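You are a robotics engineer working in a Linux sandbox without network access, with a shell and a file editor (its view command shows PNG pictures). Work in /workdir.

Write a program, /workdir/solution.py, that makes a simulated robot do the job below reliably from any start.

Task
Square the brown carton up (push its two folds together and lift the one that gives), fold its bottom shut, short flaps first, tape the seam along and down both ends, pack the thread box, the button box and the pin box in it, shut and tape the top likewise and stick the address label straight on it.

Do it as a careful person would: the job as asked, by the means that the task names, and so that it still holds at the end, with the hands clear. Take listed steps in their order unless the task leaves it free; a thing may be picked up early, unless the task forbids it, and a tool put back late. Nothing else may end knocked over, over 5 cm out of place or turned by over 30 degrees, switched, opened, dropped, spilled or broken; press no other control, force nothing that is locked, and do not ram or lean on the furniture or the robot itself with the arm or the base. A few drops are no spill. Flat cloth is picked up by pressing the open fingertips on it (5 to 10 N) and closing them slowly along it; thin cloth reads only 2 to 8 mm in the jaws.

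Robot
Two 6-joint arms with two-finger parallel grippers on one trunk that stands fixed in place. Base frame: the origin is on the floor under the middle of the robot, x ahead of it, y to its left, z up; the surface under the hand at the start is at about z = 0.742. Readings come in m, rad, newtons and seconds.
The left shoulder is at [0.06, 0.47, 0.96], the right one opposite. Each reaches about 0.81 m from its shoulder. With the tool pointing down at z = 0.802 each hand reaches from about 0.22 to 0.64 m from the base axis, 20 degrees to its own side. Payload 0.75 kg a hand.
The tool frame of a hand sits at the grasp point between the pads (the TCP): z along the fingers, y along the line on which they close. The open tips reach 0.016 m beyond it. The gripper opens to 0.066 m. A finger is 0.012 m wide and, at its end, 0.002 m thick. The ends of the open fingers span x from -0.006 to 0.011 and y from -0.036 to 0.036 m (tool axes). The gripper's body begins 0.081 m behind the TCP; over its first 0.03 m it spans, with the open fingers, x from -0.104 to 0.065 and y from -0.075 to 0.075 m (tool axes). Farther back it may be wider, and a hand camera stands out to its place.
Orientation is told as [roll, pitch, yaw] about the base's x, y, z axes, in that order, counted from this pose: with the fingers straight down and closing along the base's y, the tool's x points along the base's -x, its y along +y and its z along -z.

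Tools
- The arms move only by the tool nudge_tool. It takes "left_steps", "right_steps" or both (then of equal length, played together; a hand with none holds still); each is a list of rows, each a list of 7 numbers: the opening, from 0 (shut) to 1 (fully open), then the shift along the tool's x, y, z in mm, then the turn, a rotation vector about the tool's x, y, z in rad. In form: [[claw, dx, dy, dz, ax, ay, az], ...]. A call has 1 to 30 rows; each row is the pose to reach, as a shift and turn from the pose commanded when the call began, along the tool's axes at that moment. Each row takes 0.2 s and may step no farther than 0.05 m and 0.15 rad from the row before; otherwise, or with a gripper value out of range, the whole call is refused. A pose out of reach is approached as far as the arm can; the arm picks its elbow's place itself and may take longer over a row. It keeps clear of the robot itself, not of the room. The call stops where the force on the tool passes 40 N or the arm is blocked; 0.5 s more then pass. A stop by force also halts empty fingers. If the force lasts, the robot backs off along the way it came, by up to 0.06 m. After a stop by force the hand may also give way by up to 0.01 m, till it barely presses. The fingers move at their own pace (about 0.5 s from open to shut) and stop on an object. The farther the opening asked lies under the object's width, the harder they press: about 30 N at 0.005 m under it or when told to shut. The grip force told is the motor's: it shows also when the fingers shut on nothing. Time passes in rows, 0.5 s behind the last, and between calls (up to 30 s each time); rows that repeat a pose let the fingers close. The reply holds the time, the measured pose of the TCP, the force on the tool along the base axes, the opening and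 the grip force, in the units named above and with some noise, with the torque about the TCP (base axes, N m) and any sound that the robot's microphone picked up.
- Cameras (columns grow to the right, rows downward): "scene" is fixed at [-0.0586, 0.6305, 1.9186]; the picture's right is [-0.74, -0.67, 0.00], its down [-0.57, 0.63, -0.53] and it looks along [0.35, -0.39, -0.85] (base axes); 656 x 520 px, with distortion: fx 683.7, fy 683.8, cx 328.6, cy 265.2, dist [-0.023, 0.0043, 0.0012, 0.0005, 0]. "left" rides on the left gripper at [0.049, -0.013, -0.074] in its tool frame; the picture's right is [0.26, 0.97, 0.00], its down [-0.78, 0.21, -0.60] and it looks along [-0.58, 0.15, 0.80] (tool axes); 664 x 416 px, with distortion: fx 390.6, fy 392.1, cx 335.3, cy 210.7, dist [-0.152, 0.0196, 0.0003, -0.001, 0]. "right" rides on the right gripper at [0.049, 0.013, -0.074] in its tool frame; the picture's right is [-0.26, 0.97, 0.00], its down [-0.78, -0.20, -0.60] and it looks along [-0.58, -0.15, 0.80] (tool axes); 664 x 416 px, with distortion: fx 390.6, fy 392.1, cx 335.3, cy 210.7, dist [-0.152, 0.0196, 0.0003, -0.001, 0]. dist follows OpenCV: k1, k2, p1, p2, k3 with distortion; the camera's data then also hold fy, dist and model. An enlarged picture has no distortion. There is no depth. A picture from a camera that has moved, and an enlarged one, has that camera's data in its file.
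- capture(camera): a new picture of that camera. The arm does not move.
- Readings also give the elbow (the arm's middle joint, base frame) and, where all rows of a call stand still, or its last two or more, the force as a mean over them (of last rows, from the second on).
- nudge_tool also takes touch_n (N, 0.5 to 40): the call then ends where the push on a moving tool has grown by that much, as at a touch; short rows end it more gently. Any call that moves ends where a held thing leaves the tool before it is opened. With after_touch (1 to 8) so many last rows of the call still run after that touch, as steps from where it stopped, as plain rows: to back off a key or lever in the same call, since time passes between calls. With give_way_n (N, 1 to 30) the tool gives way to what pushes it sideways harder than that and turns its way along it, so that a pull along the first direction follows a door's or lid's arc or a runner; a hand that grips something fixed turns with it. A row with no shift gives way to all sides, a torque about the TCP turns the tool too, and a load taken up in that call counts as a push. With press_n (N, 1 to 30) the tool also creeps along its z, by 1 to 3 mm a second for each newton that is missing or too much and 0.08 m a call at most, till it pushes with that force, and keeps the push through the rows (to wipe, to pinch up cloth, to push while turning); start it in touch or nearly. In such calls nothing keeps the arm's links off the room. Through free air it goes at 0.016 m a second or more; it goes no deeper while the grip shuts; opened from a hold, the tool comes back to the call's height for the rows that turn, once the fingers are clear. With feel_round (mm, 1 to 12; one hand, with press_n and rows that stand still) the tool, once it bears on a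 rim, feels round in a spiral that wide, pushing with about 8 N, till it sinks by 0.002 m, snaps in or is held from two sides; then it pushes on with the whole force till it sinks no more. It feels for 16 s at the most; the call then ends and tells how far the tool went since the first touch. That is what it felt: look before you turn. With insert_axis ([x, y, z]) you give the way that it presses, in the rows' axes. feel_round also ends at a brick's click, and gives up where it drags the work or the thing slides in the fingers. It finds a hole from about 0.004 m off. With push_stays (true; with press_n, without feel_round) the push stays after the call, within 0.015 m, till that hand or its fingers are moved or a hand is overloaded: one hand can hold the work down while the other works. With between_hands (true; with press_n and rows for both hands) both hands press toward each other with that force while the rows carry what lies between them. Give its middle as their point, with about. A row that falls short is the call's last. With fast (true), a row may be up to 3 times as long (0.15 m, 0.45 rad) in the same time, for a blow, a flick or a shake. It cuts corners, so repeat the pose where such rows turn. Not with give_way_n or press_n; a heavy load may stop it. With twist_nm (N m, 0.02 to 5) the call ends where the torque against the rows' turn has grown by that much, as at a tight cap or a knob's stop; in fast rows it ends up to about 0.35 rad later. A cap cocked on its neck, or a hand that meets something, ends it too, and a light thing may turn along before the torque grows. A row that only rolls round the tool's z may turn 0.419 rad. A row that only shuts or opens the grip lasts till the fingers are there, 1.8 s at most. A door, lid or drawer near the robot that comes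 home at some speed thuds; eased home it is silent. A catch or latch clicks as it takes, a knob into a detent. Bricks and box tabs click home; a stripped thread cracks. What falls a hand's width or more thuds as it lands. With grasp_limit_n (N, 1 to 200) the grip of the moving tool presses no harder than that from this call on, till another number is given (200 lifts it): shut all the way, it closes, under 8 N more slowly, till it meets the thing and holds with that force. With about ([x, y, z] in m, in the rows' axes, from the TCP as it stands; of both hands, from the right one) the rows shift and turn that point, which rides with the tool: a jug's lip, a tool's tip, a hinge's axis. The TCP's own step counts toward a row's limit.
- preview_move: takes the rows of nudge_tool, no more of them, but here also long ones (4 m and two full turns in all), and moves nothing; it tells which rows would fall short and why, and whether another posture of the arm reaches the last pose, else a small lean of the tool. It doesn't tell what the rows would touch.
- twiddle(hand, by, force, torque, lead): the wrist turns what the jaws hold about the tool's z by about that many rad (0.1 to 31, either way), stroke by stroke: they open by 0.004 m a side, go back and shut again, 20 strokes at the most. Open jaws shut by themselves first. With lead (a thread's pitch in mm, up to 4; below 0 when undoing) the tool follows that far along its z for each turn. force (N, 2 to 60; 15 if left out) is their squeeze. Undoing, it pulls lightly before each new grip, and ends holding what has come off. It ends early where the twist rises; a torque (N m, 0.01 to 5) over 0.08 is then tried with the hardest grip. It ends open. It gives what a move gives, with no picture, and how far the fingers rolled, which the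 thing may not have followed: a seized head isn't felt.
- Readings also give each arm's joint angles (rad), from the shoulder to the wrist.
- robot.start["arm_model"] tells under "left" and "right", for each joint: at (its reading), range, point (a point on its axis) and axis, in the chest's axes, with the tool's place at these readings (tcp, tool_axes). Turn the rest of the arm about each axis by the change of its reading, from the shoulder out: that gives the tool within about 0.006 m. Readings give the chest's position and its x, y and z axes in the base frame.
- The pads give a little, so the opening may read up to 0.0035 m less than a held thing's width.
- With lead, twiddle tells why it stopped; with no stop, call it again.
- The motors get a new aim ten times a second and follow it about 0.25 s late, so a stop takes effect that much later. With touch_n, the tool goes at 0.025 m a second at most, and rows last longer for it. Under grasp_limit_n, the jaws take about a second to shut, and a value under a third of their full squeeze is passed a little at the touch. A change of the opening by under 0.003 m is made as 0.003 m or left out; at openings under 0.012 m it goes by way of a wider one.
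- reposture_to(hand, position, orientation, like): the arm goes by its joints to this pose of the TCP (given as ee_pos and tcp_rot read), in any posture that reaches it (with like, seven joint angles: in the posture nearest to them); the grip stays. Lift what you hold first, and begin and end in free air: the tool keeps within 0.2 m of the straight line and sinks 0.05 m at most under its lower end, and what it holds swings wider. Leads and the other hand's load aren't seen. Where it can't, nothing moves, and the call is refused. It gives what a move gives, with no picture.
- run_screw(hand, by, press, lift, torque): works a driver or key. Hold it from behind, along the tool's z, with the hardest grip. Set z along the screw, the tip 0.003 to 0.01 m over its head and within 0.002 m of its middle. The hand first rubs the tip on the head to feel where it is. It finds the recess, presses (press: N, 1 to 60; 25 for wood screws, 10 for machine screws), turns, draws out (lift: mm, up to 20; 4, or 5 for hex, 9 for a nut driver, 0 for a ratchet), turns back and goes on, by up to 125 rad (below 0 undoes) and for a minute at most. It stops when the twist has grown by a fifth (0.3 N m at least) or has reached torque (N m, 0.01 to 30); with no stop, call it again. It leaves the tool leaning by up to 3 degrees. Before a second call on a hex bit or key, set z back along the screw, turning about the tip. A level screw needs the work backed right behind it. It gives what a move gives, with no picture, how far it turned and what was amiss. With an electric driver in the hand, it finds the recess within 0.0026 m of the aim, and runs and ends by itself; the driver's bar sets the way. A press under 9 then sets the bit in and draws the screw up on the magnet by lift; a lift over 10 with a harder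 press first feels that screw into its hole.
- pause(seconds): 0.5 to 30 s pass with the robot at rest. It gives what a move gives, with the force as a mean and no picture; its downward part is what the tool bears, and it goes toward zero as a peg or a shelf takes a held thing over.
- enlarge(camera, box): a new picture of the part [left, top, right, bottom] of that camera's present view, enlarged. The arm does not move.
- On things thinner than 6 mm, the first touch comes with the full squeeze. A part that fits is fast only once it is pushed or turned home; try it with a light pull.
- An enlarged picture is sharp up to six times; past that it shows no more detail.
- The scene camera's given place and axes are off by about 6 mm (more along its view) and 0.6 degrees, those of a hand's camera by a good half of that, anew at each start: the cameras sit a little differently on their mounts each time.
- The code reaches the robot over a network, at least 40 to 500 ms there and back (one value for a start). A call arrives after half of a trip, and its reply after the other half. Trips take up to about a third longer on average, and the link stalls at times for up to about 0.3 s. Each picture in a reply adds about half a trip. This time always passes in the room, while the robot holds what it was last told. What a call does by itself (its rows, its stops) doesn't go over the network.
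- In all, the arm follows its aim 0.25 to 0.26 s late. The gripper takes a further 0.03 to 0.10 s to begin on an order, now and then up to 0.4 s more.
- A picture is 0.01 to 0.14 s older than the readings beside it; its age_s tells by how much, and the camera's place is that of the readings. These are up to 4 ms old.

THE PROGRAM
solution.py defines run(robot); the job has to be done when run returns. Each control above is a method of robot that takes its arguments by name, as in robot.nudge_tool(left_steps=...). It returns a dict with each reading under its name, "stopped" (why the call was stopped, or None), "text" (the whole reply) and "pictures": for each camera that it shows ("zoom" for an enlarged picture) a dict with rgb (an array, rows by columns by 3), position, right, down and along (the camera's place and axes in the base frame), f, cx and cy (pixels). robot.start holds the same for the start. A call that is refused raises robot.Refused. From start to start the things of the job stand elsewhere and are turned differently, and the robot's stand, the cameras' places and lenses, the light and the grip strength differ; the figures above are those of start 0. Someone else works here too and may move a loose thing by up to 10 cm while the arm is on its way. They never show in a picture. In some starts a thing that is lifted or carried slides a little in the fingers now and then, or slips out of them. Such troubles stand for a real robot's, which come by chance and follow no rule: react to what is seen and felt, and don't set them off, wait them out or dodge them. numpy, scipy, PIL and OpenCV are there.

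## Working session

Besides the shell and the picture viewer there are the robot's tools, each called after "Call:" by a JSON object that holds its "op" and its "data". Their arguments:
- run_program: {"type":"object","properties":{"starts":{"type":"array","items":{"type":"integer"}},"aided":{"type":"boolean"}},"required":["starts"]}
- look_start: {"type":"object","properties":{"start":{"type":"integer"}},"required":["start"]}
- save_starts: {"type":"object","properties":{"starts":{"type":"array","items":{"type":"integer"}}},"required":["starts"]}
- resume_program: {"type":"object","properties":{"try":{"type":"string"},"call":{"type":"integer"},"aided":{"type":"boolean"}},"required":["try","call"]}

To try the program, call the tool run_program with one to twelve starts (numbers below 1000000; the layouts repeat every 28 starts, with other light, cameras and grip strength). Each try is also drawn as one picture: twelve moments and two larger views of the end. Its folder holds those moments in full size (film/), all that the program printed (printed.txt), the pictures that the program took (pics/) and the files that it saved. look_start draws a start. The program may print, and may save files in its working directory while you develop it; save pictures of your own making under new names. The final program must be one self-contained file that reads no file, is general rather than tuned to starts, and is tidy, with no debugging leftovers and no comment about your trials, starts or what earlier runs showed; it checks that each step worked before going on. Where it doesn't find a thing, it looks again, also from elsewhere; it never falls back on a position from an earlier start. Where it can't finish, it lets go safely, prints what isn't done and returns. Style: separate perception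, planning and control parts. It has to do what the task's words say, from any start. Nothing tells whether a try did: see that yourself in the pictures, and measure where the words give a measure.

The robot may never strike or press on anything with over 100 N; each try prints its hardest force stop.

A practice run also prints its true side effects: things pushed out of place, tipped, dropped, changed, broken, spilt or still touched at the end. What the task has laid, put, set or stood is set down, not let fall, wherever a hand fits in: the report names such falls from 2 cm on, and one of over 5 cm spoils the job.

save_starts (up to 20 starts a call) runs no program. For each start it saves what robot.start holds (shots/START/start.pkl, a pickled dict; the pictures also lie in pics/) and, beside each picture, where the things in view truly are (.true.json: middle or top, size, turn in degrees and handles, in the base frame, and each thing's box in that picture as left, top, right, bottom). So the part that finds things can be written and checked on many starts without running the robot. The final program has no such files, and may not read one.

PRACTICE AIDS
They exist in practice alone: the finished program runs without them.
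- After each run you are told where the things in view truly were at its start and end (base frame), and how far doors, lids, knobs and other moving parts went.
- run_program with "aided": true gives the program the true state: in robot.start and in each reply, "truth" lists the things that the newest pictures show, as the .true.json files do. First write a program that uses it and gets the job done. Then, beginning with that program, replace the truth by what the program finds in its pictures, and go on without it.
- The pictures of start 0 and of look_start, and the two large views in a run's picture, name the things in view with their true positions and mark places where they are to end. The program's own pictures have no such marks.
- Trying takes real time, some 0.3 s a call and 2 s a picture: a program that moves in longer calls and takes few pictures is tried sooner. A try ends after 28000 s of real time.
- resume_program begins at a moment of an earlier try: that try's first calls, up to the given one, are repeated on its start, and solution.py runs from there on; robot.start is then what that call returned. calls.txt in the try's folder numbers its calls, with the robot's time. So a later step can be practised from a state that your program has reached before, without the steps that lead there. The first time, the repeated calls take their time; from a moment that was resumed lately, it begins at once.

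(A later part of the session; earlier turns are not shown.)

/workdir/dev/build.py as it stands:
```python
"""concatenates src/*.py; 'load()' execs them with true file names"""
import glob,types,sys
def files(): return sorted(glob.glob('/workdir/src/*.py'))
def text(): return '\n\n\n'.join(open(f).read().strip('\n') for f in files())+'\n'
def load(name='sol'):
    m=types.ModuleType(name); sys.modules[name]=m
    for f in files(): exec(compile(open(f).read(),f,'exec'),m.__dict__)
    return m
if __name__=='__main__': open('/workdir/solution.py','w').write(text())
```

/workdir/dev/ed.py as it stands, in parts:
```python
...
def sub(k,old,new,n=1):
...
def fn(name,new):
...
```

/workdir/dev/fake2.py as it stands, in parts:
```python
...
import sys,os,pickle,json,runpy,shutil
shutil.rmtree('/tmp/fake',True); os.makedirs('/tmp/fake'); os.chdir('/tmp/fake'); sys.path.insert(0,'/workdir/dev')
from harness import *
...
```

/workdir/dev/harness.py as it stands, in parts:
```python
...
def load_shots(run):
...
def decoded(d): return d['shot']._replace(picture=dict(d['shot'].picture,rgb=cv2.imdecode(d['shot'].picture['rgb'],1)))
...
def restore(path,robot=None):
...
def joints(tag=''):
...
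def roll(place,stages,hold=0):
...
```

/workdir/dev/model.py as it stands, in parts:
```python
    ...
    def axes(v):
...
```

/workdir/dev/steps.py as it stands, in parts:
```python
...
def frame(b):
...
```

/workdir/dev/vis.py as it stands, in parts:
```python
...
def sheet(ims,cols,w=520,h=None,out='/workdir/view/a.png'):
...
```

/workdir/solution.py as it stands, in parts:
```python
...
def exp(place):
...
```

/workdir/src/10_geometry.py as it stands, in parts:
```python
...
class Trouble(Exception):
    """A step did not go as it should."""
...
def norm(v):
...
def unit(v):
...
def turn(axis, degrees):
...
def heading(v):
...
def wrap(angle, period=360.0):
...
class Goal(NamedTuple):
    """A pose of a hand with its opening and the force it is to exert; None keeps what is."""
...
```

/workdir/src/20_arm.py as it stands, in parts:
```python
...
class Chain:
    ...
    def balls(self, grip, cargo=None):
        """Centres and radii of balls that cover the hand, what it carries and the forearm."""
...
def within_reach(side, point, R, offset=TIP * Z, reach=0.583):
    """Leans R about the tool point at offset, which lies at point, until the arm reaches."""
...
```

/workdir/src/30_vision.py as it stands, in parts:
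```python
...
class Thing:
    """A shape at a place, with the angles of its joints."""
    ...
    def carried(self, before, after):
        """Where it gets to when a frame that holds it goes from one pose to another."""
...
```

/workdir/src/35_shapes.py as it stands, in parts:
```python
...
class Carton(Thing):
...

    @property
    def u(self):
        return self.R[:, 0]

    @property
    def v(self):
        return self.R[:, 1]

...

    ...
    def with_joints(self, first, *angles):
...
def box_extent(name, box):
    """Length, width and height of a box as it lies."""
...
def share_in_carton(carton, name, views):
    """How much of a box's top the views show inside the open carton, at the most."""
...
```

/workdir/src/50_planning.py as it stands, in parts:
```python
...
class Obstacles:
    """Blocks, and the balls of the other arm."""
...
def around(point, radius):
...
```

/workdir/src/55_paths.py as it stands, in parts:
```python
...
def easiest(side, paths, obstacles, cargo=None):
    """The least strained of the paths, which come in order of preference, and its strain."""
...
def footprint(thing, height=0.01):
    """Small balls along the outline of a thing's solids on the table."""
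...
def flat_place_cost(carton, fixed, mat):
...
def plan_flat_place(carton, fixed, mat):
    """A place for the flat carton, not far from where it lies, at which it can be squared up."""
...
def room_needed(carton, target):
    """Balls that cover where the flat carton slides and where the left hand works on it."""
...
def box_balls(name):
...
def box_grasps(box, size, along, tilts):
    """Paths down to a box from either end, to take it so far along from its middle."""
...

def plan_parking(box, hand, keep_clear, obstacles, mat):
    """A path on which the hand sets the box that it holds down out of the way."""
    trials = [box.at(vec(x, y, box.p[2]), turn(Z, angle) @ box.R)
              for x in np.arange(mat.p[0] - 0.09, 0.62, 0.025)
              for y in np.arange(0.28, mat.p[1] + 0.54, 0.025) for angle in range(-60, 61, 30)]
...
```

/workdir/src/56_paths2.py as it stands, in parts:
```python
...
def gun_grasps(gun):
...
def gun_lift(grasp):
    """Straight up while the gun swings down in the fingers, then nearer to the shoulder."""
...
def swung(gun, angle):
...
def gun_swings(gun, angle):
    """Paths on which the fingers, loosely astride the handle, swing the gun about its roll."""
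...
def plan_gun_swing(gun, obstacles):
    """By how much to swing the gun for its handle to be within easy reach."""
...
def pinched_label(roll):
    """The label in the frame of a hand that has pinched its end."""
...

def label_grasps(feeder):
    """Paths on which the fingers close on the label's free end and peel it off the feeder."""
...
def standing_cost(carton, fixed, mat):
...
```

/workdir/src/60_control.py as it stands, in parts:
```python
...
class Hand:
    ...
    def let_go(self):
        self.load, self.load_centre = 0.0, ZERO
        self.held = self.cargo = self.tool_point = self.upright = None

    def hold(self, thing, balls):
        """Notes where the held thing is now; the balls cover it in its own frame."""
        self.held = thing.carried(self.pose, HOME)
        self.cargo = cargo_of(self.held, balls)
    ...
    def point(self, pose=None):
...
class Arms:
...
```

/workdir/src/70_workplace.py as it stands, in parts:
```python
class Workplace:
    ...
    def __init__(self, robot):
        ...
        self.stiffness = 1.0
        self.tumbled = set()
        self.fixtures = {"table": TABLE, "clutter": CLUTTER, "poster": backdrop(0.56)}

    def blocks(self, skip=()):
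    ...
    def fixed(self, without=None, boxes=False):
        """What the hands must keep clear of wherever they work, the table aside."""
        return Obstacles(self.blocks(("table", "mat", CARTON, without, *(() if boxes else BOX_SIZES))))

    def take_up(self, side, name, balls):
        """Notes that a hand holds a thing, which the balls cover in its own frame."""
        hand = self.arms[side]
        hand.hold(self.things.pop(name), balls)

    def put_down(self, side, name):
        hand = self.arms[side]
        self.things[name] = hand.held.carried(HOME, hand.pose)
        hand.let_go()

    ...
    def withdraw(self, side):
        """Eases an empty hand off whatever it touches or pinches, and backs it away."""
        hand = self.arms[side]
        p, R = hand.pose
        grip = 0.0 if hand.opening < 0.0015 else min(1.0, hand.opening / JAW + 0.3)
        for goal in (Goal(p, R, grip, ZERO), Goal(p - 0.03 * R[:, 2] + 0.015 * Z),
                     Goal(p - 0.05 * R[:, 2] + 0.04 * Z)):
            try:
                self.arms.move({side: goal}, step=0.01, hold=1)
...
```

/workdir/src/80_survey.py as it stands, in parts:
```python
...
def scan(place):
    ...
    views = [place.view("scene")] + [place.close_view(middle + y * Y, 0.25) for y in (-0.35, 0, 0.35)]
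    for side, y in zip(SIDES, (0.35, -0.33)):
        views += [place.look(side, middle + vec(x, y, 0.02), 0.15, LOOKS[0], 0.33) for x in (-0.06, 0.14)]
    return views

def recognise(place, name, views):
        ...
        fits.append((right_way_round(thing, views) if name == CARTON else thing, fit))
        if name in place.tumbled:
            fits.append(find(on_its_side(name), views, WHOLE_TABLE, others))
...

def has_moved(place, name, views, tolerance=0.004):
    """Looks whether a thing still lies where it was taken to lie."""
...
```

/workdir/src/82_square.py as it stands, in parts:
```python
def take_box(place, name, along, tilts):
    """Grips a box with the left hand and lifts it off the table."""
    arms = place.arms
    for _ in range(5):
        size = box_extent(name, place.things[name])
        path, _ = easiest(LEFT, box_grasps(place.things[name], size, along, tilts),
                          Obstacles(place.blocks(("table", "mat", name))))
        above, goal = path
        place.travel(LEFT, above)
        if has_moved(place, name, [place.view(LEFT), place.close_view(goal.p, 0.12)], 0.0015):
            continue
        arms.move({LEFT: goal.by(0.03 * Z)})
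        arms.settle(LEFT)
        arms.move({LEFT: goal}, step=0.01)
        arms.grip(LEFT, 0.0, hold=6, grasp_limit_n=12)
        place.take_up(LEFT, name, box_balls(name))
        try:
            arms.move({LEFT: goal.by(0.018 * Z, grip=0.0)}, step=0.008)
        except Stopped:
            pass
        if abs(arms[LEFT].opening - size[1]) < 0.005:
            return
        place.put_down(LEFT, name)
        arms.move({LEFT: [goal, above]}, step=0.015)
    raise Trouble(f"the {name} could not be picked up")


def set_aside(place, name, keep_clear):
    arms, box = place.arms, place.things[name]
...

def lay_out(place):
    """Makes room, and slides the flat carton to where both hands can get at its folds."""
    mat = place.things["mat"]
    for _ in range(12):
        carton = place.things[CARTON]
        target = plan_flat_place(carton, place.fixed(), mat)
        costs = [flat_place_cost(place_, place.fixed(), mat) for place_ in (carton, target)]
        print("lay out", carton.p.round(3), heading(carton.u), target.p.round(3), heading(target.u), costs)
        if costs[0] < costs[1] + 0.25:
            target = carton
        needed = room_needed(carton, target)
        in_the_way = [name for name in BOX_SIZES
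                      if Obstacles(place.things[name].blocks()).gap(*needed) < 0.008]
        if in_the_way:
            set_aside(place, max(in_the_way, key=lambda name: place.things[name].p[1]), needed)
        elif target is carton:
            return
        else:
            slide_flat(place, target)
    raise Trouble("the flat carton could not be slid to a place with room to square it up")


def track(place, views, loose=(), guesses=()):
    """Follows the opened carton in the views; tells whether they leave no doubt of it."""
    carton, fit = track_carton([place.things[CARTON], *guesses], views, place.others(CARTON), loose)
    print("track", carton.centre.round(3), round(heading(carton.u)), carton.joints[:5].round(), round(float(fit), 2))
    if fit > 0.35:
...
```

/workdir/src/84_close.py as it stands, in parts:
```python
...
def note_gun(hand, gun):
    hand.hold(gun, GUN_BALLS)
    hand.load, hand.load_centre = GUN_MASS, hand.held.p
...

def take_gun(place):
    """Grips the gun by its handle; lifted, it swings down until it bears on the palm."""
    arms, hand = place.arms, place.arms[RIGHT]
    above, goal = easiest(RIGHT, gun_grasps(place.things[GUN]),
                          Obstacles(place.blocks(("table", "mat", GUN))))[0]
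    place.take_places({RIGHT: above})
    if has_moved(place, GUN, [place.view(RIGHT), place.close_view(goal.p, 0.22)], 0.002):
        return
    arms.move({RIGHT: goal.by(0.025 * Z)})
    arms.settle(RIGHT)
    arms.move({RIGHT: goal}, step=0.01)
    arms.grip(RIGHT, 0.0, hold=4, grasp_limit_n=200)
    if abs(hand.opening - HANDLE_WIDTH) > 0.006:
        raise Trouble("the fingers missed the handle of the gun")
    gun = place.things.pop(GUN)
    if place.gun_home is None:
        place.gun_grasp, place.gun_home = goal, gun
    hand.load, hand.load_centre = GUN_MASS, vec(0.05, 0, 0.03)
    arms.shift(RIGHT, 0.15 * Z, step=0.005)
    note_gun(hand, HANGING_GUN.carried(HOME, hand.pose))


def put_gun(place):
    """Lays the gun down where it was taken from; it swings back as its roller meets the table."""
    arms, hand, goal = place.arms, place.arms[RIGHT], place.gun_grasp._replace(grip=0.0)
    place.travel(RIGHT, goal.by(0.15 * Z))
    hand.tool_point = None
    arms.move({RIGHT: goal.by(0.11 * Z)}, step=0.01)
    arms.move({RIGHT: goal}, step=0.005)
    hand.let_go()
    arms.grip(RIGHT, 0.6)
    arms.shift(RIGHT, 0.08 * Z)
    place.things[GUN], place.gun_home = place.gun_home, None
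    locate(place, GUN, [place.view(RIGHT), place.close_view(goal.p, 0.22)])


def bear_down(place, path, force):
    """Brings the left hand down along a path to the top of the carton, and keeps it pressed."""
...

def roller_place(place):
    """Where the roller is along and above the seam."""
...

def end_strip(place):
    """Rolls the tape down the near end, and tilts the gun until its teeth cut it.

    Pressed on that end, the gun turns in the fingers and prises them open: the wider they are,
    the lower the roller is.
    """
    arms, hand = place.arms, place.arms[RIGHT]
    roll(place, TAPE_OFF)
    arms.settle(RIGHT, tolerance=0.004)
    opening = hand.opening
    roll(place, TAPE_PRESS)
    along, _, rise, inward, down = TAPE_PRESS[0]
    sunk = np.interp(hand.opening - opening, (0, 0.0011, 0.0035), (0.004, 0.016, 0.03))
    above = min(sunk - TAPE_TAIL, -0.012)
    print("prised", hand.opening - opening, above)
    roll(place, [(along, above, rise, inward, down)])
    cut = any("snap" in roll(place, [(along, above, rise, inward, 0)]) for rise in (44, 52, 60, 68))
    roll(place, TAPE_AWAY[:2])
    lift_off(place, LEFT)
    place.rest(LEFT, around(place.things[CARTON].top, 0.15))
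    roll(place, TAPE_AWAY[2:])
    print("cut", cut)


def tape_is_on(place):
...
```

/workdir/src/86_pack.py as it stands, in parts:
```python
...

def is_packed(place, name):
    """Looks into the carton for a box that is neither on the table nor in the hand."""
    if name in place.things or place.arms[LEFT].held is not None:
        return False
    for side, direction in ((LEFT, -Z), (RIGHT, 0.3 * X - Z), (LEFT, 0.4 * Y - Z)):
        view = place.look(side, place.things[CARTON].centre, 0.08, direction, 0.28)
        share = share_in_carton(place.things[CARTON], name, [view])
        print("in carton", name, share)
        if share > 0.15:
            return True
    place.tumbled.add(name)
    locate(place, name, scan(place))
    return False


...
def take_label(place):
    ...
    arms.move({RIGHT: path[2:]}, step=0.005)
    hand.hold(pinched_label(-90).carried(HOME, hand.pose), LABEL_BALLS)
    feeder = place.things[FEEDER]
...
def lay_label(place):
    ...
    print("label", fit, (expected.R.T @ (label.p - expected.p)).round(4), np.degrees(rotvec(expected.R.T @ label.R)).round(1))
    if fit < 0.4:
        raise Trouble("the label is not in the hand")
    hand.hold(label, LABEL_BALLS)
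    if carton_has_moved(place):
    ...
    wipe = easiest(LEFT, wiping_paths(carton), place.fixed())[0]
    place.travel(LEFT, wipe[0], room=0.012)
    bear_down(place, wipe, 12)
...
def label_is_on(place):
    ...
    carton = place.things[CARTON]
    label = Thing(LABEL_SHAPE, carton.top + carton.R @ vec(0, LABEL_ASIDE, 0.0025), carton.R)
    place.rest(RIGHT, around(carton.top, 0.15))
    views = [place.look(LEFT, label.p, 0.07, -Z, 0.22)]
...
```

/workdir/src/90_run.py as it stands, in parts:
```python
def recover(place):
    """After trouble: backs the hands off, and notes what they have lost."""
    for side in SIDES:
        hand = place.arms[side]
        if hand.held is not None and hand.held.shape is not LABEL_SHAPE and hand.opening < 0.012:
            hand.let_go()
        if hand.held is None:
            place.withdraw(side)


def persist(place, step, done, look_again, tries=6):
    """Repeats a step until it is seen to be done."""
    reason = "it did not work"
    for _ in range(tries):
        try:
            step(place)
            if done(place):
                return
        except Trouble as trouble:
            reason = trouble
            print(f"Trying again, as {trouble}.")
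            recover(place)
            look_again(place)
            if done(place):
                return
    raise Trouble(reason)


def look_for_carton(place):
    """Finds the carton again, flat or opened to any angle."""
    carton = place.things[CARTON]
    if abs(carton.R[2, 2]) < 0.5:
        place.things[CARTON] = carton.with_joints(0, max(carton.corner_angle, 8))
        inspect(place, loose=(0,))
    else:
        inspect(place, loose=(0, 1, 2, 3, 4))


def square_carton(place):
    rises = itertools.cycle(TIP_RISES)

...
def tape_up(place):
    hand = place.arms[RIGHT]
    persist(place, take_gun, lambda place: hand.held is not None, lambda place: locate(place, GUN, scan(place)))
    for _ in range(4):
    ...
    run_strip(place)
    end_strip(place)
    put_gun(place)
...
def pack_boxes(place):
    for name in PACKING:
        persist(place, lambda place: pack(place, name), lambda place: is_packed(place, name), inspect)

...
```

```bash
cd /workdir; cat > /tmp/e3.py <<'EOF'
import sys; sys.path.insert(0,'/workdir/dev')
from ed import *
# ---- control/workplace
sub('60','''        self.held = self.cargo = self.tool_point = self.upright = None
''','''        self.holding = self.held = self.cargo = self.tool_point = self.upright = None
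''')
sub('60','''    def hold(self, thing, balls):
        """Notes where the held thing is now; the balls cover it in its own frame."""
        self.held = thing.carried(self.pose, HOME)''','''    def hold(self, name, thing, balls):
        """Notes where the held thing is now; the balls cover it in its own frame."""
        self.holding, self.held = name, thing.carried(self.pose, HOME)''')
sub('70','''    def take_up(self, side, name, balls):
        """Notes that a hand holds a thing, which the balls cover in its own frame."""
        hand = self.arms[side]
        hand.hold(self.things.pop(name), balls)

    def put_down(self, side, name):
        hand = self.arms[side]
        self.things[name] = hand.held.carried(HOME, hand.pose)
''','''    def put_down(self, side):
        hand = self.arms[side]
        self.things[hand.holding] = hand.held.carried(HOME, hand.pose)
''')
sub('70','''        self.tumbled = set()
''','''        self.tumbled, self.packed = set(), set()
''')
sub('70','''        """Eases an empty hand off whatever it touches or pinches, and backs it away."""
        hand = self.arms[side]
        p, R = hand.pose
        grip = 0.0 if hand.opening < 0.0015 else min(1.0, hand.opening / JAW + 0.3)
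        for goal in (Goal(p, R, grip, ZERO), Goal(p - 0.03 * R[:, 2] + 0.015 * Z),
                     Goal(p - 0.05 * R[:, 2] + 0.04 * Z)):
''','''        """Eases a hand off whatever it touches or pinches, and backs it away."""
        hand = self.arms[side]
        p, R = hand.pose
        shut = hand.holding or hand.opening < 0.0015
        grip = 0.0 if shut else min(1.0, hand.opening / JAW + 0.3)
        steps = [p - 0.03 * R[:, 2] + 0.015 * Z, p - 0.05 * R[:, 2] + 0.04 * Z]
        for goal in [Goal(p, R, grip, ZERO)] + [
                Goal(point, within_reach(side, point, R, ZERO)) for point in steps]:
''')
fn('take_box','''
def take_box(place, name, along, tilts):
    """Grips a box with the left hand and lifts it off the table."""
    arms = place.arms
    for _ in range(6):
        size = box_extent(name, place.things[name])
        path, _ = easiest(LEFT, box_grasps(place.things[name], size, along, tilts),
                          Obstacles(place.blocks(("table", "mat", name))))
        above, goal = path
        place.travel(LEFT, above)
        if has_moved(place, name, [place.view(LEFT), place.close_view(goal.p, 0.12)], 0.002):
            continue
        arms.move({LEFT: goal.by(0.03 * Z)})
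        arms.settle(LEFT)
        arms.move({LEFT: goal}, step=0.01)
        arms.grip(LEFT, 0.0, hold=6, grasp_limit_n=12)
        arms[LEFT].hold(name, place.things.pop(name), box_balls(name))
        try:
            arms.move({LEFT: goal.by(0.018 * Z, grip=0.0)}, step=0.008)
        except Stopped:
            pass
        if abs(arms[LEFT].opening - size[1]) < 0.005:
            return
        arms.move({LEFT: goal._replace(grip=0.0)}, step=0.008)
        place.put_down(LEFT)
        arms.move({LEFT: [goal, goal, above]}, step=0.015)
    raise Trouble(f"the {name} could not be picked up")
''')
fn('set_aside','''
def set_box_down(place, keep_clear):
    """Sets the box in the left hand down on the table, away from the given balls."""
    arms, hand = place.arms, place.arms[LEFT]
    name = hand.holding
    goal = plan_parking(hand, keep_clear, Obstacles(place.blocks(("table", "mat"))),
                        place.things["mat"])
    place.travel(LEFT, goal.by(0.018 * Z), room=0.004)
    arms.move({LEFT: goal.by(0.001 * Z)}, step=0.008)
    arms.grip(LEFT, 1.0)
    place.put_down(LEFT)
    arms.shift(LEFT, 0.07 * Z)
    locate(place, name, [place.view(LEFT), place.close_view(goal.p, 0.12)])
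''')
sub('55','''def plan_parking(box, hand, keep_clear, obstacles, mat):
    """A path on which the hand sets the box that it holds down out of the way."""
    trials = [box.at(vec(x, y, box.p[2]), turn(Z, angle) @ box.R)
''','''def plan_parking(hand, keep_clear, obstacles, mat):
    """A goal at which the hand sets the box that it holds down out of the way."""
    box = hand.held.carried(HOME, hand.pose)
    up = max((*box.R.T[1:], *-box.R.T[1:]), key=lambda axis: axis[2])
    box = box.at(R=rot(np.arccos(min(up[2], 1)) * unit(np.cross(up, Z))) @ box.R)
    height = TABLE_Z + box_extent(hand.holding, box)[2] / 2
    trials = [box.at(vec(x, y, height), turn(Z, angle) @ box.R)
''')
fn('lay_out','''
def lay_out(place):
    """Makes room, and slides the flat carton to where both hands can get at its folds."""
    mat = place.things["mat"]
    for _ in range(14):
        carton = place.things[CARTON]
        target = plan_flat_place(carton, place.fixed(), mat)
        costs = [flat_place_cost(spot, place.fixed(), mat) for spot in (carton, target)]
        print("lay out", carton.p.round(3), heading(carton.u), target.p.round(3), heading(target.u), costs)
        if costs[0] < costs[1] + 0.25:
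            target = carton
        needed = room_needed(carton, target)
        in_the_way = [name for name in BOX_SIZES if name in place.things
                      and Obstacles(place.things[name].blocks()).gap(*needed) < 0.008]
        if place.arms[LEFT].holding:
            set_box_down(place, needed)
        elif in_the_way:
            name = max(in_the_way, key=lambda name: place.things[name].p[1])
            take_box(place, name, 0.0, (0, 10, 20))
            set_box_down(place, needed)
        elif target is carton:
            return
        else:
            slide_flat(place, target)
    raise Trouble("the flat carton could not be slid to a place with room to square it up")
''')
sub('84','hand.hold(gun, GUN_BALLS)','hand.hold(GUN, gun, GUN_BALLS)')
sub('84','''def take_gun(place):''','''def gun_views(place):
    return [place.view(RIGHT), place.close_view(place.things[GUN].point(GUN_GRASP), 0.22)]


def swing_gun(place, angle):
    """Swings the gun about its roll, where it lies."""
    arms, gun = place.arms, place.things[GUN]
    above, *path = easiest(RIGHT, gun_swings(gun, angle), place.fixed(without=GUN))[0]
    place.take_places({RIGHT: above})
    if has_moved(place, GUN, gun_views(place)):
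        return
    arms.settle(RIGHT)
    arms.move({RIGHT: path[:2]}, step=0.01, hold=1)
    arms.move({RIGHT: path[2:]}, step=0.008)
    place.things[GUN] = swung(gun, angle)
    locate(place, GUN, gun_views(place))


def take_gun(place):''')
fn('take_gun','''
def take_gun(place):
    """Grips the gun by its handle; lifted, it swings down until it bears on the palm."""
    arms, hand, gun = place.arms, place.arms[RIGHT], place.things[GUN]
    angle = plan_gun_swing(gun, place.fixed(without=GUN))
    if angle:
        if place.gun_heading is None:
            place.gun_heading = heading(gun.R[:, 0])
        swing_gun(place, angle)
        return
    above, goal = easiest(RIGHT, gun_grasps(gun), place.fixed(without=GUN))[0]
    place.take_places({RIGHT: above})
    if has_moved(place, GUN, gun_views(place), 0.002):
        return
    arms.move({RIGHT: goal.by(0.025 * Z)})
    arms.settle(RIGHT)
    arms.move({RIGHT: goal}, step=0.01)
    arms.grip(RIGHT, 0.0, hold=4, grasp_limit_n=200)
    if abs(hand.opening - HANDLE_WIDTH) > 0.006:
        raise Trouble("the fingers missed the handle of the gun")
    if place.gun_home is None:
        place.gun_grasp, place.gun_home = goal, gun
    del place.things[GUN]
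    note_gun(hand, HANGING_GUN.carried(HOME, hand.pose))
    hand.tool_point, hand.load_centre = None, vec(0.05, 0, 0.03)
    arms.move({RIGHT: gun_lift(goal)}, step=0.005, restarts=1)
    note_gun(hand, hand.held.carried(HOME, hand.pose))
''')
fn('put_gun','''
def put_gun(place):
    """Lays the gun down where it was taken from; it swings back as its roller meets the table."""
    arms, hand, goal = place.arms, place.arms[RIGHT], place.gun_grasp._replace(grip=0.0)
    low, high = gun_lift(goal)
    place.travel(RIGHT, high)
    hand.tool_point = None
    arms.move({RIGHT: low}, step=0.01)
    arms.move({RIGHT: goal}, step=0.005, restarts=1)
    hand.let_go()
    place.things[GUN], place.gun_home = place.gun_home, None
    arms.grip(RIGHT, 0.6)
    arms.shift(RIGHT, 0.08 * Z)
    locate(place, GUN, gun_views(place))
''')
fn('roller_place','')
fn('end_strip','''
def end_strip(place):
    """Rolls the tape down the near end, and tilts the gun until its teeth cut it.

    Pressed on that end, the gun turns in the fingers and prises them open: the wider they are,
    the lower the roller is.
    """
    arms, hand = place.arms, place.arms[RIGHT]
    roll(place, TAPE_OFF)
    arms.settle(RIGHT, tolerance=0.004)
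    opening, sunk = hand.opening, 0.0
    for along, above, rise, inward, down in TAPE_PRESS:
        roll(place, [(along, above + sunk / 2, rise, inward, down)])
        sunk = np.interp(hand.opening - opening, (0, 0.0011, 0.0035), (0.004, 0.016, 0.03))
        print("prised", hand.opening - opening, sunk)
    above = min(sunk - TAPE_TAIL, -0.012)
    roll(place, [(along, above, rise, inward, down)])
    cut = any("snap" in roll(place, [(along, above, rise, inward, 0)]) for rise in (44, 52, 60, 68))
    roll(place, TAPE_AWAY[:2])
    lift_off(place, LEFT)
    place.rest(LEFT, around(place.things[CARTON].top, 0.15))
    roll(place, TAPE_AWAY[2:])
    print("cut", cut)
''')
sub('86','''    if hand.held is None:
        place.rest(RIGHT''','''    if not hand.holding:
        place.rest(RIGHT''')
fn('is_packed','''
def is_packed(place, name):
    """Looks into the carton for a box that is neither on the table nor in the hand."""
    if name in place.things or place.arms[LEFT].holding:
        return False
    for side, direction in ((LEFT, -Z), (RIGHT, 0.3 * X - Z), (LEFT, 0.4 * Y - Z)):
        view = place.look(side, place.things[CARTON].centre, 0.08, direction, 0.28)
        share = share_in_carton(place.things[CARTON], name, [view])
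        print("in carton", name, share)
        if share > 0.15:
            return True
    find_lost(place, [name])
    return False
''')
sub('80','''def has_moved(''','''def find_lost(place, names):
    """Looks for those of the named things that are neither in a hand nor at a known place."""
    for name in names:
        if name not in (*place.things, *(place.arms[side].holding for side in SIDES)):
            place.tumbled.add(name)
            locate(place, name, scan(place))


def has_moved(''')
sub('80','''        if name in place.tumbled:''','''        if name in place.tumbled and name in BOX_SIZES:''')
sub('80','''    for side, y in zip(SIDES, (0.35, -0.33)):
        views += [place.look(side, middle + vec(x, y, 0.02), 0.15, LOOKS[0], 0.33) for x in (-0.06, 0.14)]
''','''    for (side, y), x in itertools.product(zip(SIDES, (0.35, -0.33)), (-0.06, 0.14)):
        if not place.arms[side].holding:
            views.append(place.look(side, middle + vec(x, y, 0.02), 0.15, LOOKS[0], 0.33))
''')
sub('70','self.tumbled, self.packed = set(), set()','self.tumbled = set()')
sub('86','hand.hold(pinched_label(-90)','hand.hold(LABEL, pinched_label(-90)')
sub('86','hand.hold(label, LABEL_BALLS)','hand.hold(LABEL, label, LABEL_BALLS)')
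sub('86','''    if fit < 0.4:
        raise Trouble("the label is not in the hand")''','''    if fit < 0.4:
        hand.let_go()
        raise Trouble("the label is not in the hand")''')
sub('86','''    arms, hand = place.arms, place.arms[RIGHT]
    above, goal, *path = easiest(RIGHT, label_grasps''','''    arms, hand, feeder = place.arms, place.arms[RIGHT], place.things[FEEDER]
    place.things[FEEDER] = Thing(FEEDER_SHAPE, feeder.p, feeder.R)
    above, goal, *path = easiest(RIGHT, label_grasps''')
sub('86','''    hand.let_go()
    wipe = easiest''','''    hand.let_go()
    place.things[LABEL] = laid_label(carton)
    wipe = easiest''')
sub('86','''    place.travel(LEFT, wipe[0], room=0.012)''','''    place.travel(LEFT, wipe[0], room=0.012)''')
sub('86','''    label = Thing(LABEL_SHAPE, carton.top + carton.R @ vec(0, LABEL_ASIDE, 0.0025), carton.R)
''','''    label = laid_label(carton)
''')
sub('56','''def label_grasps(''','''def laid_label(carton):
    return Thing(LABEL_SHAPE, carton.top + carton.R @ vec(0, LABEL_ASIDE, 0.0025), carton.R)


def label_grasps(''')
sub('70','''self.blocks(("table", "mat", CARTON, without,''','''self.blocks(("table", "mat", CARTON, LABEL, without,''')
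open('/workdir/src/90_run.py','w').write('''def recover(place):
    """After trouble: backs the hands off, and notes what they have lost."""
    for side in SIDES:
        hand = place.arms[side]
        if hand.holding not in (None, LABEL) and hand.opening < 0.012:
            hand.let_go()
        place.withdraw(side)


def persist(place, step, done, look_again, tries=6):
    """Repeats a step until it is seen to be done."""
    reason, troubled = "it did not work", False
    for _ in range(tries):
        try:
            if troubled:
                recover(place)
                look_again(place)
                if done(place):
                    return
            troubled = False
            step(place)
            if done(place):
                return
        except Trouble as trouble:
            reason, troubled = trouble, True
            print(f"Trying again, as {trouble}.")
    raise Trouble(reason)


def look_for_carton(place):
    """Finds the carton again, flat or opened to any angle, and with its flaps as they are."""
    carton = place.things[CARTON]
    if abs(carton.R[2, 2]) > 0.5:
        inspect(place, loose=(0, 1, 2, 3, 4)[carton.is_rigid:])
        return
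    find_lost(place, BOX_SIZES)
    if carton.corner_angle > 50:
        wish = closing_place(place, False)
        inspect(place, loose=(0,), guesses=[wish])
    else:
        place.things[CARTON] = carton.with_joints(0, max(carton.corner_angle, 8))
        inspect(place, loose=(0,))


def square_carton(place):
    rises = itertools.cycle(TIP_RISES)

    def step(place):
        if place.things[CARTON].corner_angle < 12:
            lay_out(place)
        square_up(place, dict(zip(SIDES, next(rises))))

    persist(place, step, lambda place: place.things[CARTON].corner_angle > 78, look_for_carton, 9)


def stand_carton(place):
    def step(place):
        if place.things[CARTON].corner_angle < 65:
            square_carton(place)
        stand_up(place)

    persist(place, step, lambda place: place.things[CARTON].R[2, 2] > 0.9, look_for_carton)


def bring_to_closing_place(place):
    """Draws the carton to where the hands can shut and tape it, unless they can where it is."""
    top = place.things[CARTON].is_rigid
    target = closing_place(place, top)

    def cost(carton):
        costs = (top_costs if top else bottom_costs)(carton, place.fixed(without=GUN))
        return standing_cost(carton, place.fixed(boxes=True), place.things["mat"]) + sum(costs)

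    def is_there(place):
        carton = place.things[CARTON]
        print("closing place", carton.centre.round(3), heading(carton.u), target.centre.round(3), heading(target.u), cost(carton), cost(target))
        return (norm(carton.centre - target.centre) + 0.15 * norm(carton.u - target.u) < 0.015
                or cost(carton) < cost(target) + 0.35)

    if not is_there(place):
        persist(place, lambda place: draw_along(place, target), is_there, look_for_carton)


def shut_flaps(place):
    for short, pair, angle in ((True, SHORT_FLAPS, 74), (False, LONG_FLAPS, 36)):
        def step(place):
            if place.things[CARTON].joints[UPPER + BACK] < 15:
                bring_to_closing_place(place)
            fold_flaps(place, short)

        persist(place, step, lambda place: place.things[CARTON].joints[list(pair)].min() > angle,
                look_for_carton)


def tape_up(place):
    hand = place.arms[RIGHT]

    def find_gun(place):
        find_lost(place, [GUN])
        if GUN in place.things:
            locate(place, GUN, gun_views(place))

    def return_gun(place):
        if hand.holding:
            persist(place, put_gun, lambda place: not hand.holding, find_gun)

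    def step(place):
        if not hand.holding:
            persist(place, take_gun, lambda place: hand.holding, find_gun, 8)
        if start_strip(place):
            run_strip(place)
            end_strip(place)
            return_gun(place)

    def look_again(place):
        return_gun(place)
        find_gun(place)
        look_for_carton(place)

    persist(place, step, lambda place: not hand.holding and tape_is_on(place), look_again, 5)


def turn_carton_over(place):
    persist(place, turn_over, lambda place: place.things[CARTON].is_rigid, inspect)


def pack_boxes(place):
    for name in PACKING:
        persist(place, lambda place: pack(place, name), lambda place: is_packed(place, name),
                inspect)


def stick_label(place):
    def step(place):
        if not place.arms[RIGHT].holding:
            take_label(place)
        if place.arms[RIGHT].holding:
            lay_label(place)

    persist(place, step, lambda place: LABEL in place.things, inspect)
    if not label_is_on(place):
        raise Trouble("the label does not lie straight on the carton")


def tidy_up(place):
    """Swings the gun back if it had to be swung to be reached, and takes the hands away."""
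    def lack(place):
        return wrap(place.gun_heading - heading(place.things[GUN].R[:, 0]))

    if place.gun_heading is not None and abs(lack(place)) > 15:
        persist(place, lambda place: swing_gun(place, lack(place)),
                lambda place: abs(lack(place)) < 15, lambda place: locate(place, GUN, scan(place)))
    for side in SIDES:
        place.rest(side, around(place.things[CARTON].top, 0.15))


def give_up(place):
    """Backs off and sets down what the hands hold."""
    recover(place)
    try:
        if place.arms[LEFT].holding:
            set_box_down(place, footprint(place.things[CARTON]))
        if place.arms[RIGHT].holding == GUN:
            put_gun(place)
        if place.arms[RIGHT].holding == LABEL:
            place.travel(RIGHT, next(label_grasps(place.things[FEEDER]))[0]._replace(grip=0.0))
            place.arms.grip(RIGHT, 1.0)
    except Trouble as trouble:
        print(f"A hand still holds something, as {trouble}.")


STEPS = ((calibrate, "finding the mat"), (survey, "finding the things"),
         (square_carton, "squaring the carton up"), (stand_carton, "standing it up"),
         (shut_flaps, "shutting its bottom"), (tape_up, "taping its bottom"),
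         (turn_carton_over, "turning it over"), (pack_boxes, "packing the boxes"),
         (bring_to_closing_place, "turning it round"), (shut_flaps, "shutting its top"),
         (tape_up, "taping its top"), (stick_label, "sticking the label on"),
         (tidy_up, "tidying up"))


def run(robot):
    place = Workplace(robot)
    for index, (step, _) in enumerate(STEPS):
        try:
            step(place)
        except Trouble as trouble:
            give_up(place)
            left = ", ".join(name for _, name in STEPS[index:])
            print(f"Stopped, as {trouble}. Not done: {left}.")
            return
''')
sub('35','''    @property
    def centre(self):''','''    @property
    def is_rigid(self):
        """Whether it stands on its taped bottom."""
        return bool(self.joints[LOWER] > 45)

    @property
    def centre(self):''')
EOF
python3 /tmp/e3.py; grep -n "take_up\|set_aside\|put_down\|\.held is" src/*.py; python3 -c "
import sys; sys.path.insert(0,'dev'); import harness"; python3 -m pyflakes --version; cat dev/fake2.py | head -40
```

```text
src/70_workplace.py:27:    def put_down(self, side):
src/82_square.py:24:        place.put_down(LEFT)
src/82_square.py:38:    place.put_down(LEFT)
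src/82_square.py:106:                 for side, sign in zip(SIDES, (-1, 1)) if place.arms[side].held is None]
"""dry run with kinematics only: python3 dev/fake2.py START"""
import sys,os,pickle,json,runpy,shutil
shutil.rmtree('/tmp/fake',True); os.makedirs('/tmp/fake'); os.chdir('/tmp/fake'); sys.path.insert(0,'/workdir/dev')
from harness import *
import harness
class Robot:
    class Refused(Exception): pass
    def __init__(s,n):
        s.start=pickle.load(open(f'/workdir/shots/{n}/start.pkl','rb')); s.start['truth']=json.load(open(f'/workdir/shots/{n}/pics/000_scene.true.json'))['things']; s.r=dict(s.start); s.cmd={}; s.q={}
        for h in SIDES: H=Hand(h); H.take_reading(s.start); s.cmd[h]=H.read; s.q[h]=H.read_q
    def _set(s,h,g=None):
        q=nearest_form(posture(h,*s.cmd[h]),s.q[h])
        if np.isnan(q).any(): return
        s.q[h]=q; q=q+Chain(h,q).weight_torques(0,ZERO)/JOINT_STIFFNESS; c=Chain(h,q)
        s.r[h+'_ee_pos']=c.p; s.r[h+'_tcp_rot']=Rotation.from_matrix(c.R@DOWN).as_euler('xyz'); s.r[h+'_joint angles']=np.insert(q*(vec(-1,1,1,-1,1,-1) if h=='left' else 1),2,0)
        if g is not None: s.r[h+'_grip_width']=.066*g
    def _out(s): return dict(s.r,text='',stopped=None,pictures={})
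    def nudge_tool(s,left_steps=None,right_steps=None,**k):
        for h,rows in (('left',left_steps),('right',right_steps)):
            if rows:
                assert len(rows)<=30; p,R=s.cmd[h]
                for w in rows:
                    n=(p+R@vec(*w[1:4])/1000,R@rot(w[4:])); assert norm(n[0]-s.cmd[h][0])<.05 and norm(rotvec(n[1].T@s.cmd[h][1]))<.15 and 0<=w[0]<=1; s.cmd[h]=n; s._set(h,w[0])
        return s._out()
    def reposture_to(s,hand,position,orientation,**k): s.cmd[hand]=(vec(*position),Rotation.from_euler('xyz',orientation).as_matrix()@DOWN); s._set(hand); return s._out()
    def pause(s,**k): return s._out()
    def capture(s,camera): return dict(s._out(),pictures=s.start['pictures'])
    def enlarge(s,camera,box): return dict(s._out(),pictures={'zoom':s.start['pictures'][camera]})
if __name__=='__main__':
    _f=Calibration.fit
    def fit(s,shots): _f(s,shots); s.errors*=0; return shots
    Calibration.fit=fit
    runpy.run_path('/workdir/solution.py')['run'](Robot(int(sys.argv[1]) if len(sys.argv)>1 else 15)); print(open('log.txt').read())
python3.13: No module named pyflakes
```

```bash
cd /workdir; cat > /tmp/e4.py <<'EOF'
import sys; sys.path.insert(0,'/workdir/dev')
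from ed import *
sub('70','''        shut = hand.holding or hand.opening < 0.0015
        grip = 0.0 if shut else min(1.0, hand.opening / JAW + 0.3)
''','''        grip = 0.0 if hand.holding else min(1.0, hand.opening / JAW + 0.2)
''')
sub('82','if place.arms[side].held is None]','if not place.arms[side].holding]')
EOF
python3 /tmp/e4.py; cat > /tmp/v1.py <<'EOF'
import sys; sys.path.insert(0,'/workdir/dev')
from harness import *
from vis import sheet,draw
run='076_start24'; place=restore(run+'/3'); ims=[]
for d in load_shots(run):
    if d['n'] in (151,153,154):
        v=place.calibration.view(decoded(d)); im=v.rgb.clip(0,255).astype('u1')
        g=(255*(im/255.)**.5).astype('u1'); g[v.hidden>.5]=g[v.hidden>.5]//2+np.array([0,0,90],'u1')
        w=cv2.applyColorMap(np.clip((v.warmth+.4)*200,0,255).astype('u1'),cv2.COLORMAP_JET)[...,::-1]
        ims+=[im,g,w]
        print(d['n'],d['shot'].camera,np.exp(v.table_colour).round()-8)
sheet(ims,3,w=520,h=340)
EOF
python3 /tmp/v1.py
```

```text
151 left [238. 216. 162.]
153 right [214. 190. 168.]
154 scene [221. 211. 189.]
```

View /workdir/view/a.png

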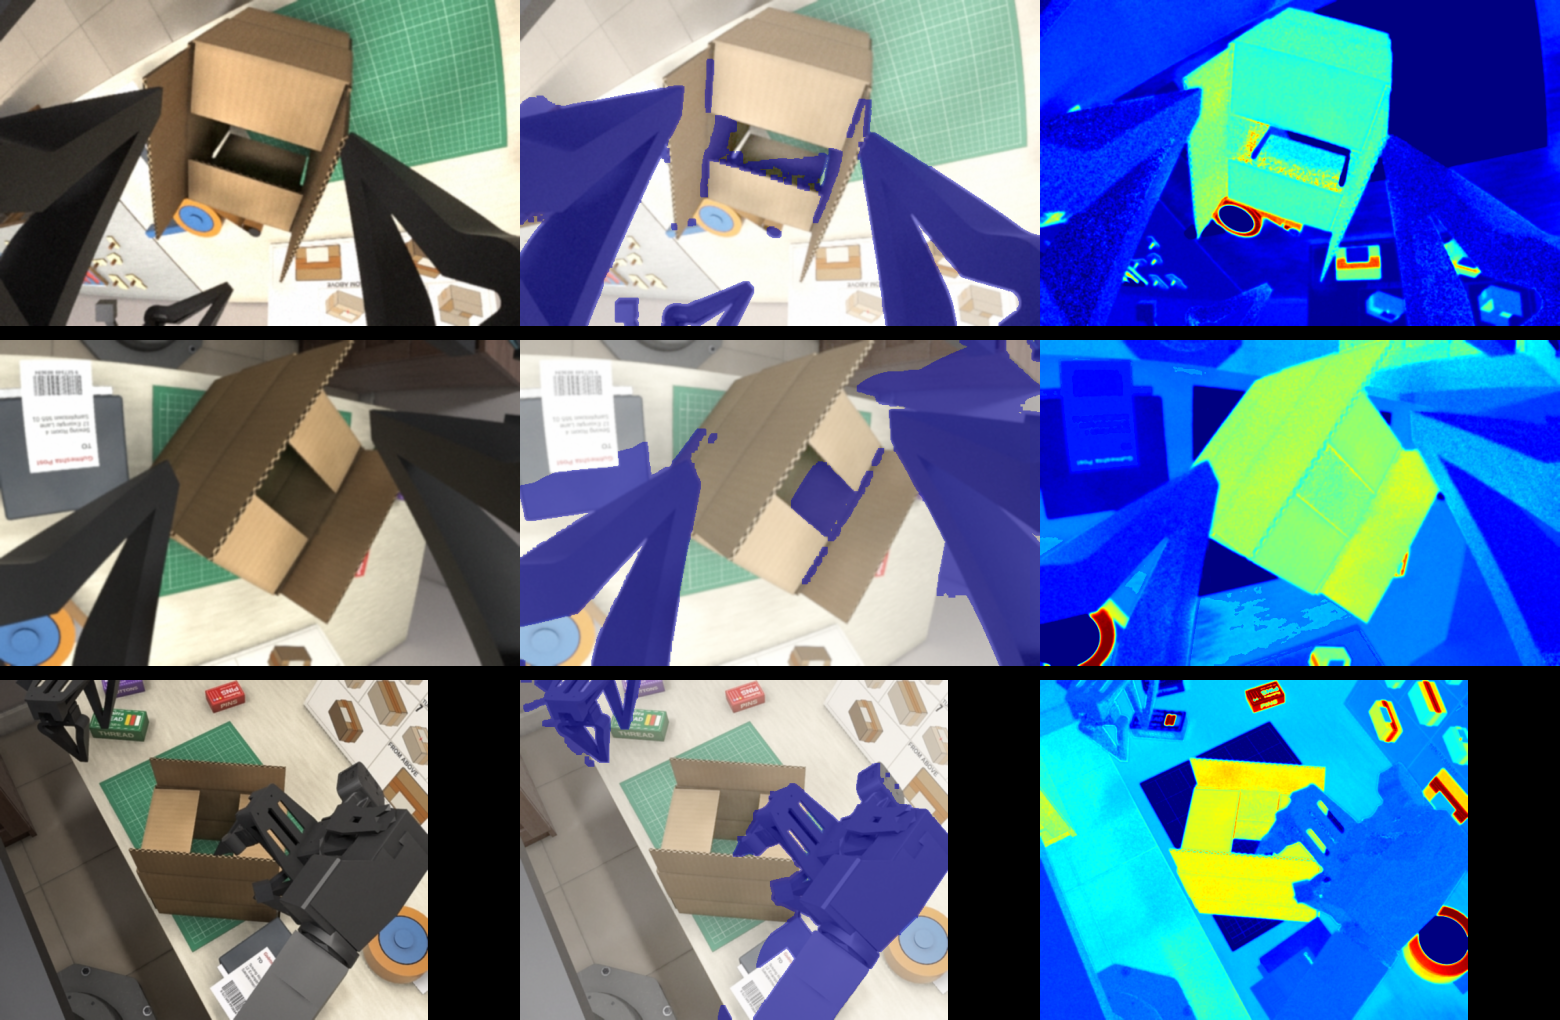

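```bash
cd /workdir; grep -n "colour" src/40_calibration.py; cat > /tmp/v2.py <<'EOF'
import sys; sys.path.insert(0,'/workdir/dev')
from harness import *
def stats(v,d):
    # card pixels: rays hitting the carton model; finger pixels: fixed region
    c=d['things'].get(CARTON); H,W=v.light.shape
    yy,xx=np.mgrid[5:H:9,5:W:9]; px=np.c_[xx.ravel(),yy.ravel()]
    xy=cv2.undistortPoints(px[:,None].astype('f8'),np.array([[v.focal[0],0,v.centre[0]],[0,v.focal[1],v.centre[1]],[0,0,1]]),np.array(v.lens,float))[:,0]
    rays=unit(np.c_[xy,np.ones(len(xy))]@v.axes.T); w=v.warmth[px[:,1],px[:,0]]; l=v.light[px[:,1],px[:,0]]; h=v.hue[px[:,1],px[:,0]]; hid=v.hidden[px[:,1],px[:,0]]>.5
    o=''
    if c is not None:
        m=np.isfinite(c.hit(v.position,rays)[0])&(w>np.median(w[hid])+.15 if hid.any() else True)
        if m.sum()>50:
            for name,k in (('lit',m&(l>-.6)),('dark',m&(l<-1.1))):
                o+=f" {name} "+(f"w{np.median(w[k]):.2f} h{np.median(h[k]):.2f}" if k.sum()>10 else '-')
    if hid.sum()>30: o+=f" robot w{np.percentile(w[hid],[5,50,95]).round(2)} h{np.median(h[hid]):.2f} l{np.median(l[hid]):.1f}"
    return o
for run,ck in (('076_start24',3),('076_start8',3),('076_start13',4)):
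    place=restore(f'{run}/{ck}'); S=load_shots(run); print(run)
    for cam in ('left','right'):
        L=[d for d in S if d['shot'].camera==cam and d['n']>55]
        for d in L[::max(1,len(L)//4)][:5]:
            v=place.calibration.view(decoded(d)); print(' ',d['n'],cam[0],stats(v,d))
EOF
python3 /tmp/v2.py
```

```text
30:        self.table_colours = {}
49:        return View(shot.picture, shot.balls, self.table_colours.get(shot.camera), self.pose(shot))
55:            colours = [v.table_colour for v, s in zip(views, shots) if s.camera == camera]
56:            self.table_colours[camera] = np.median(colours, 0)
076_start24
  57 l  robot w[-0.31 -0.25 -0.17] h-0.06 l-1.3
  111 l  lit w0.15 h-0.05 dark w-0.01 h-0.05 robot w[-0.34 -0.28 -0.03] h-0.06 l-1.3
  151 l  lit w0.15 h-0.05 dark w0.19 h-0.00 robot w[-0.34 -0.24  0.18] h-0.06 l-1.5
  183 l  lit w0.15 h-0.05 dark w0.19 h-0.00 robot w[-0.34 -0.24  0.2 ] h-0.06 l-1.5
  215 l  lit w0.15 h-0.05 dark w0.17 h-0.01 robot w[-0.34 -0.24  0.18] h-0.06 l-1.6
  59 r  robot w[-0.26 -0.17 -0.01] h0.02 l-1.5
  113 r  lit w0.24 h0.04 dark - robot w[-0.25 -0.19  0.09] h0.02 l-1.1
  159 r  lit w0.27 h0.03 dark w0.32 h0.02 robot w[-0.19 -0.11  0.07] h0.01 l-1.6
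  201 r  lit w0.25 h0.04 dark w0.24 h0.06 robot w[-0.3  -0.17  0.23] h0.02 l-1.3
076_start8
  57 l  robot w[-0.14 -0.04  0.21] h-0.02 l-1.6
  96 l  robot w[-0.17 -0.09  0.01] h-0.03 l-2.2
  169 l  lit w0.35 h0.00 dark w0.37 h0.02 robot w[-0.18 -0.11  0.07] h-0.01 l-1.6
  223 l  robot w[-0.14 -0.08  0.02] h-0.02 l-1.5
  283 l  robot w[-0.13 -0.08  0.03] h-0.02 l-1.5
  61 r  robot w[-0.22 -0.08  0.03] h-0.02 l-1.4
  139 r  robot w[-0.22 -0.03  0.07] h-0.02 l-1.7
  205 r  lit w0.34 h0.01 dark w0.42 h0.01 robot w[-0.22 -0.08  0.04] h-0.02 l-1.4
  265 r  lit w0.34 h0.01 dark w0.42 h0.01 robot w[-0.22 -0.08  0.04] h-0.02 l-1.4
076_start13
  62 l  robot w[-0.07  0.02  0.19] h-0.04 l-1.5
  183 l  lit w0.38 h-0.01 dark w0.26 h-0.02 robot w[-0.08 -0.02  0.24] h-0.03 l-1.3
  418 l  lit w0.40 h-0.01 dark w0.39 h-0.01 robot w[-0.13  0.01  0.21] h-0.03 l-1.6
  549 l  lit w0.34 h-0.26 dark w0.44 h-0.04 robot w[-0.06  0.03  0.16] h-0.04 l-1.6
  715 l  lit w0.38 h-0.00 dark w0.50 h-0.01 robot w[-0.15 -0.    0.2 ] h-0.03 l-1.6
  66 r  robot w[-0.19 -0.09  0.01] h0.00 l-1.2
  230 r  lit w0.26 h0.02 dark w0.03 h0.03 robot w[-0.2  -0.15  0.01] h0.00 l-1.4
  415 r  robot w[-0.18 -0.11 -0.02] h-0.00 l-1.2
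  594 r  lit - dark w0.34 h-0.01 robot w[-0.14 -0.06  0.12] h-0.01 l-1.6
  723 r  lit w0.28 h0.02 dark w0.36 h0.03 robot w[-0.19 -0.08  0.12] h-0.00 l-1.6
```

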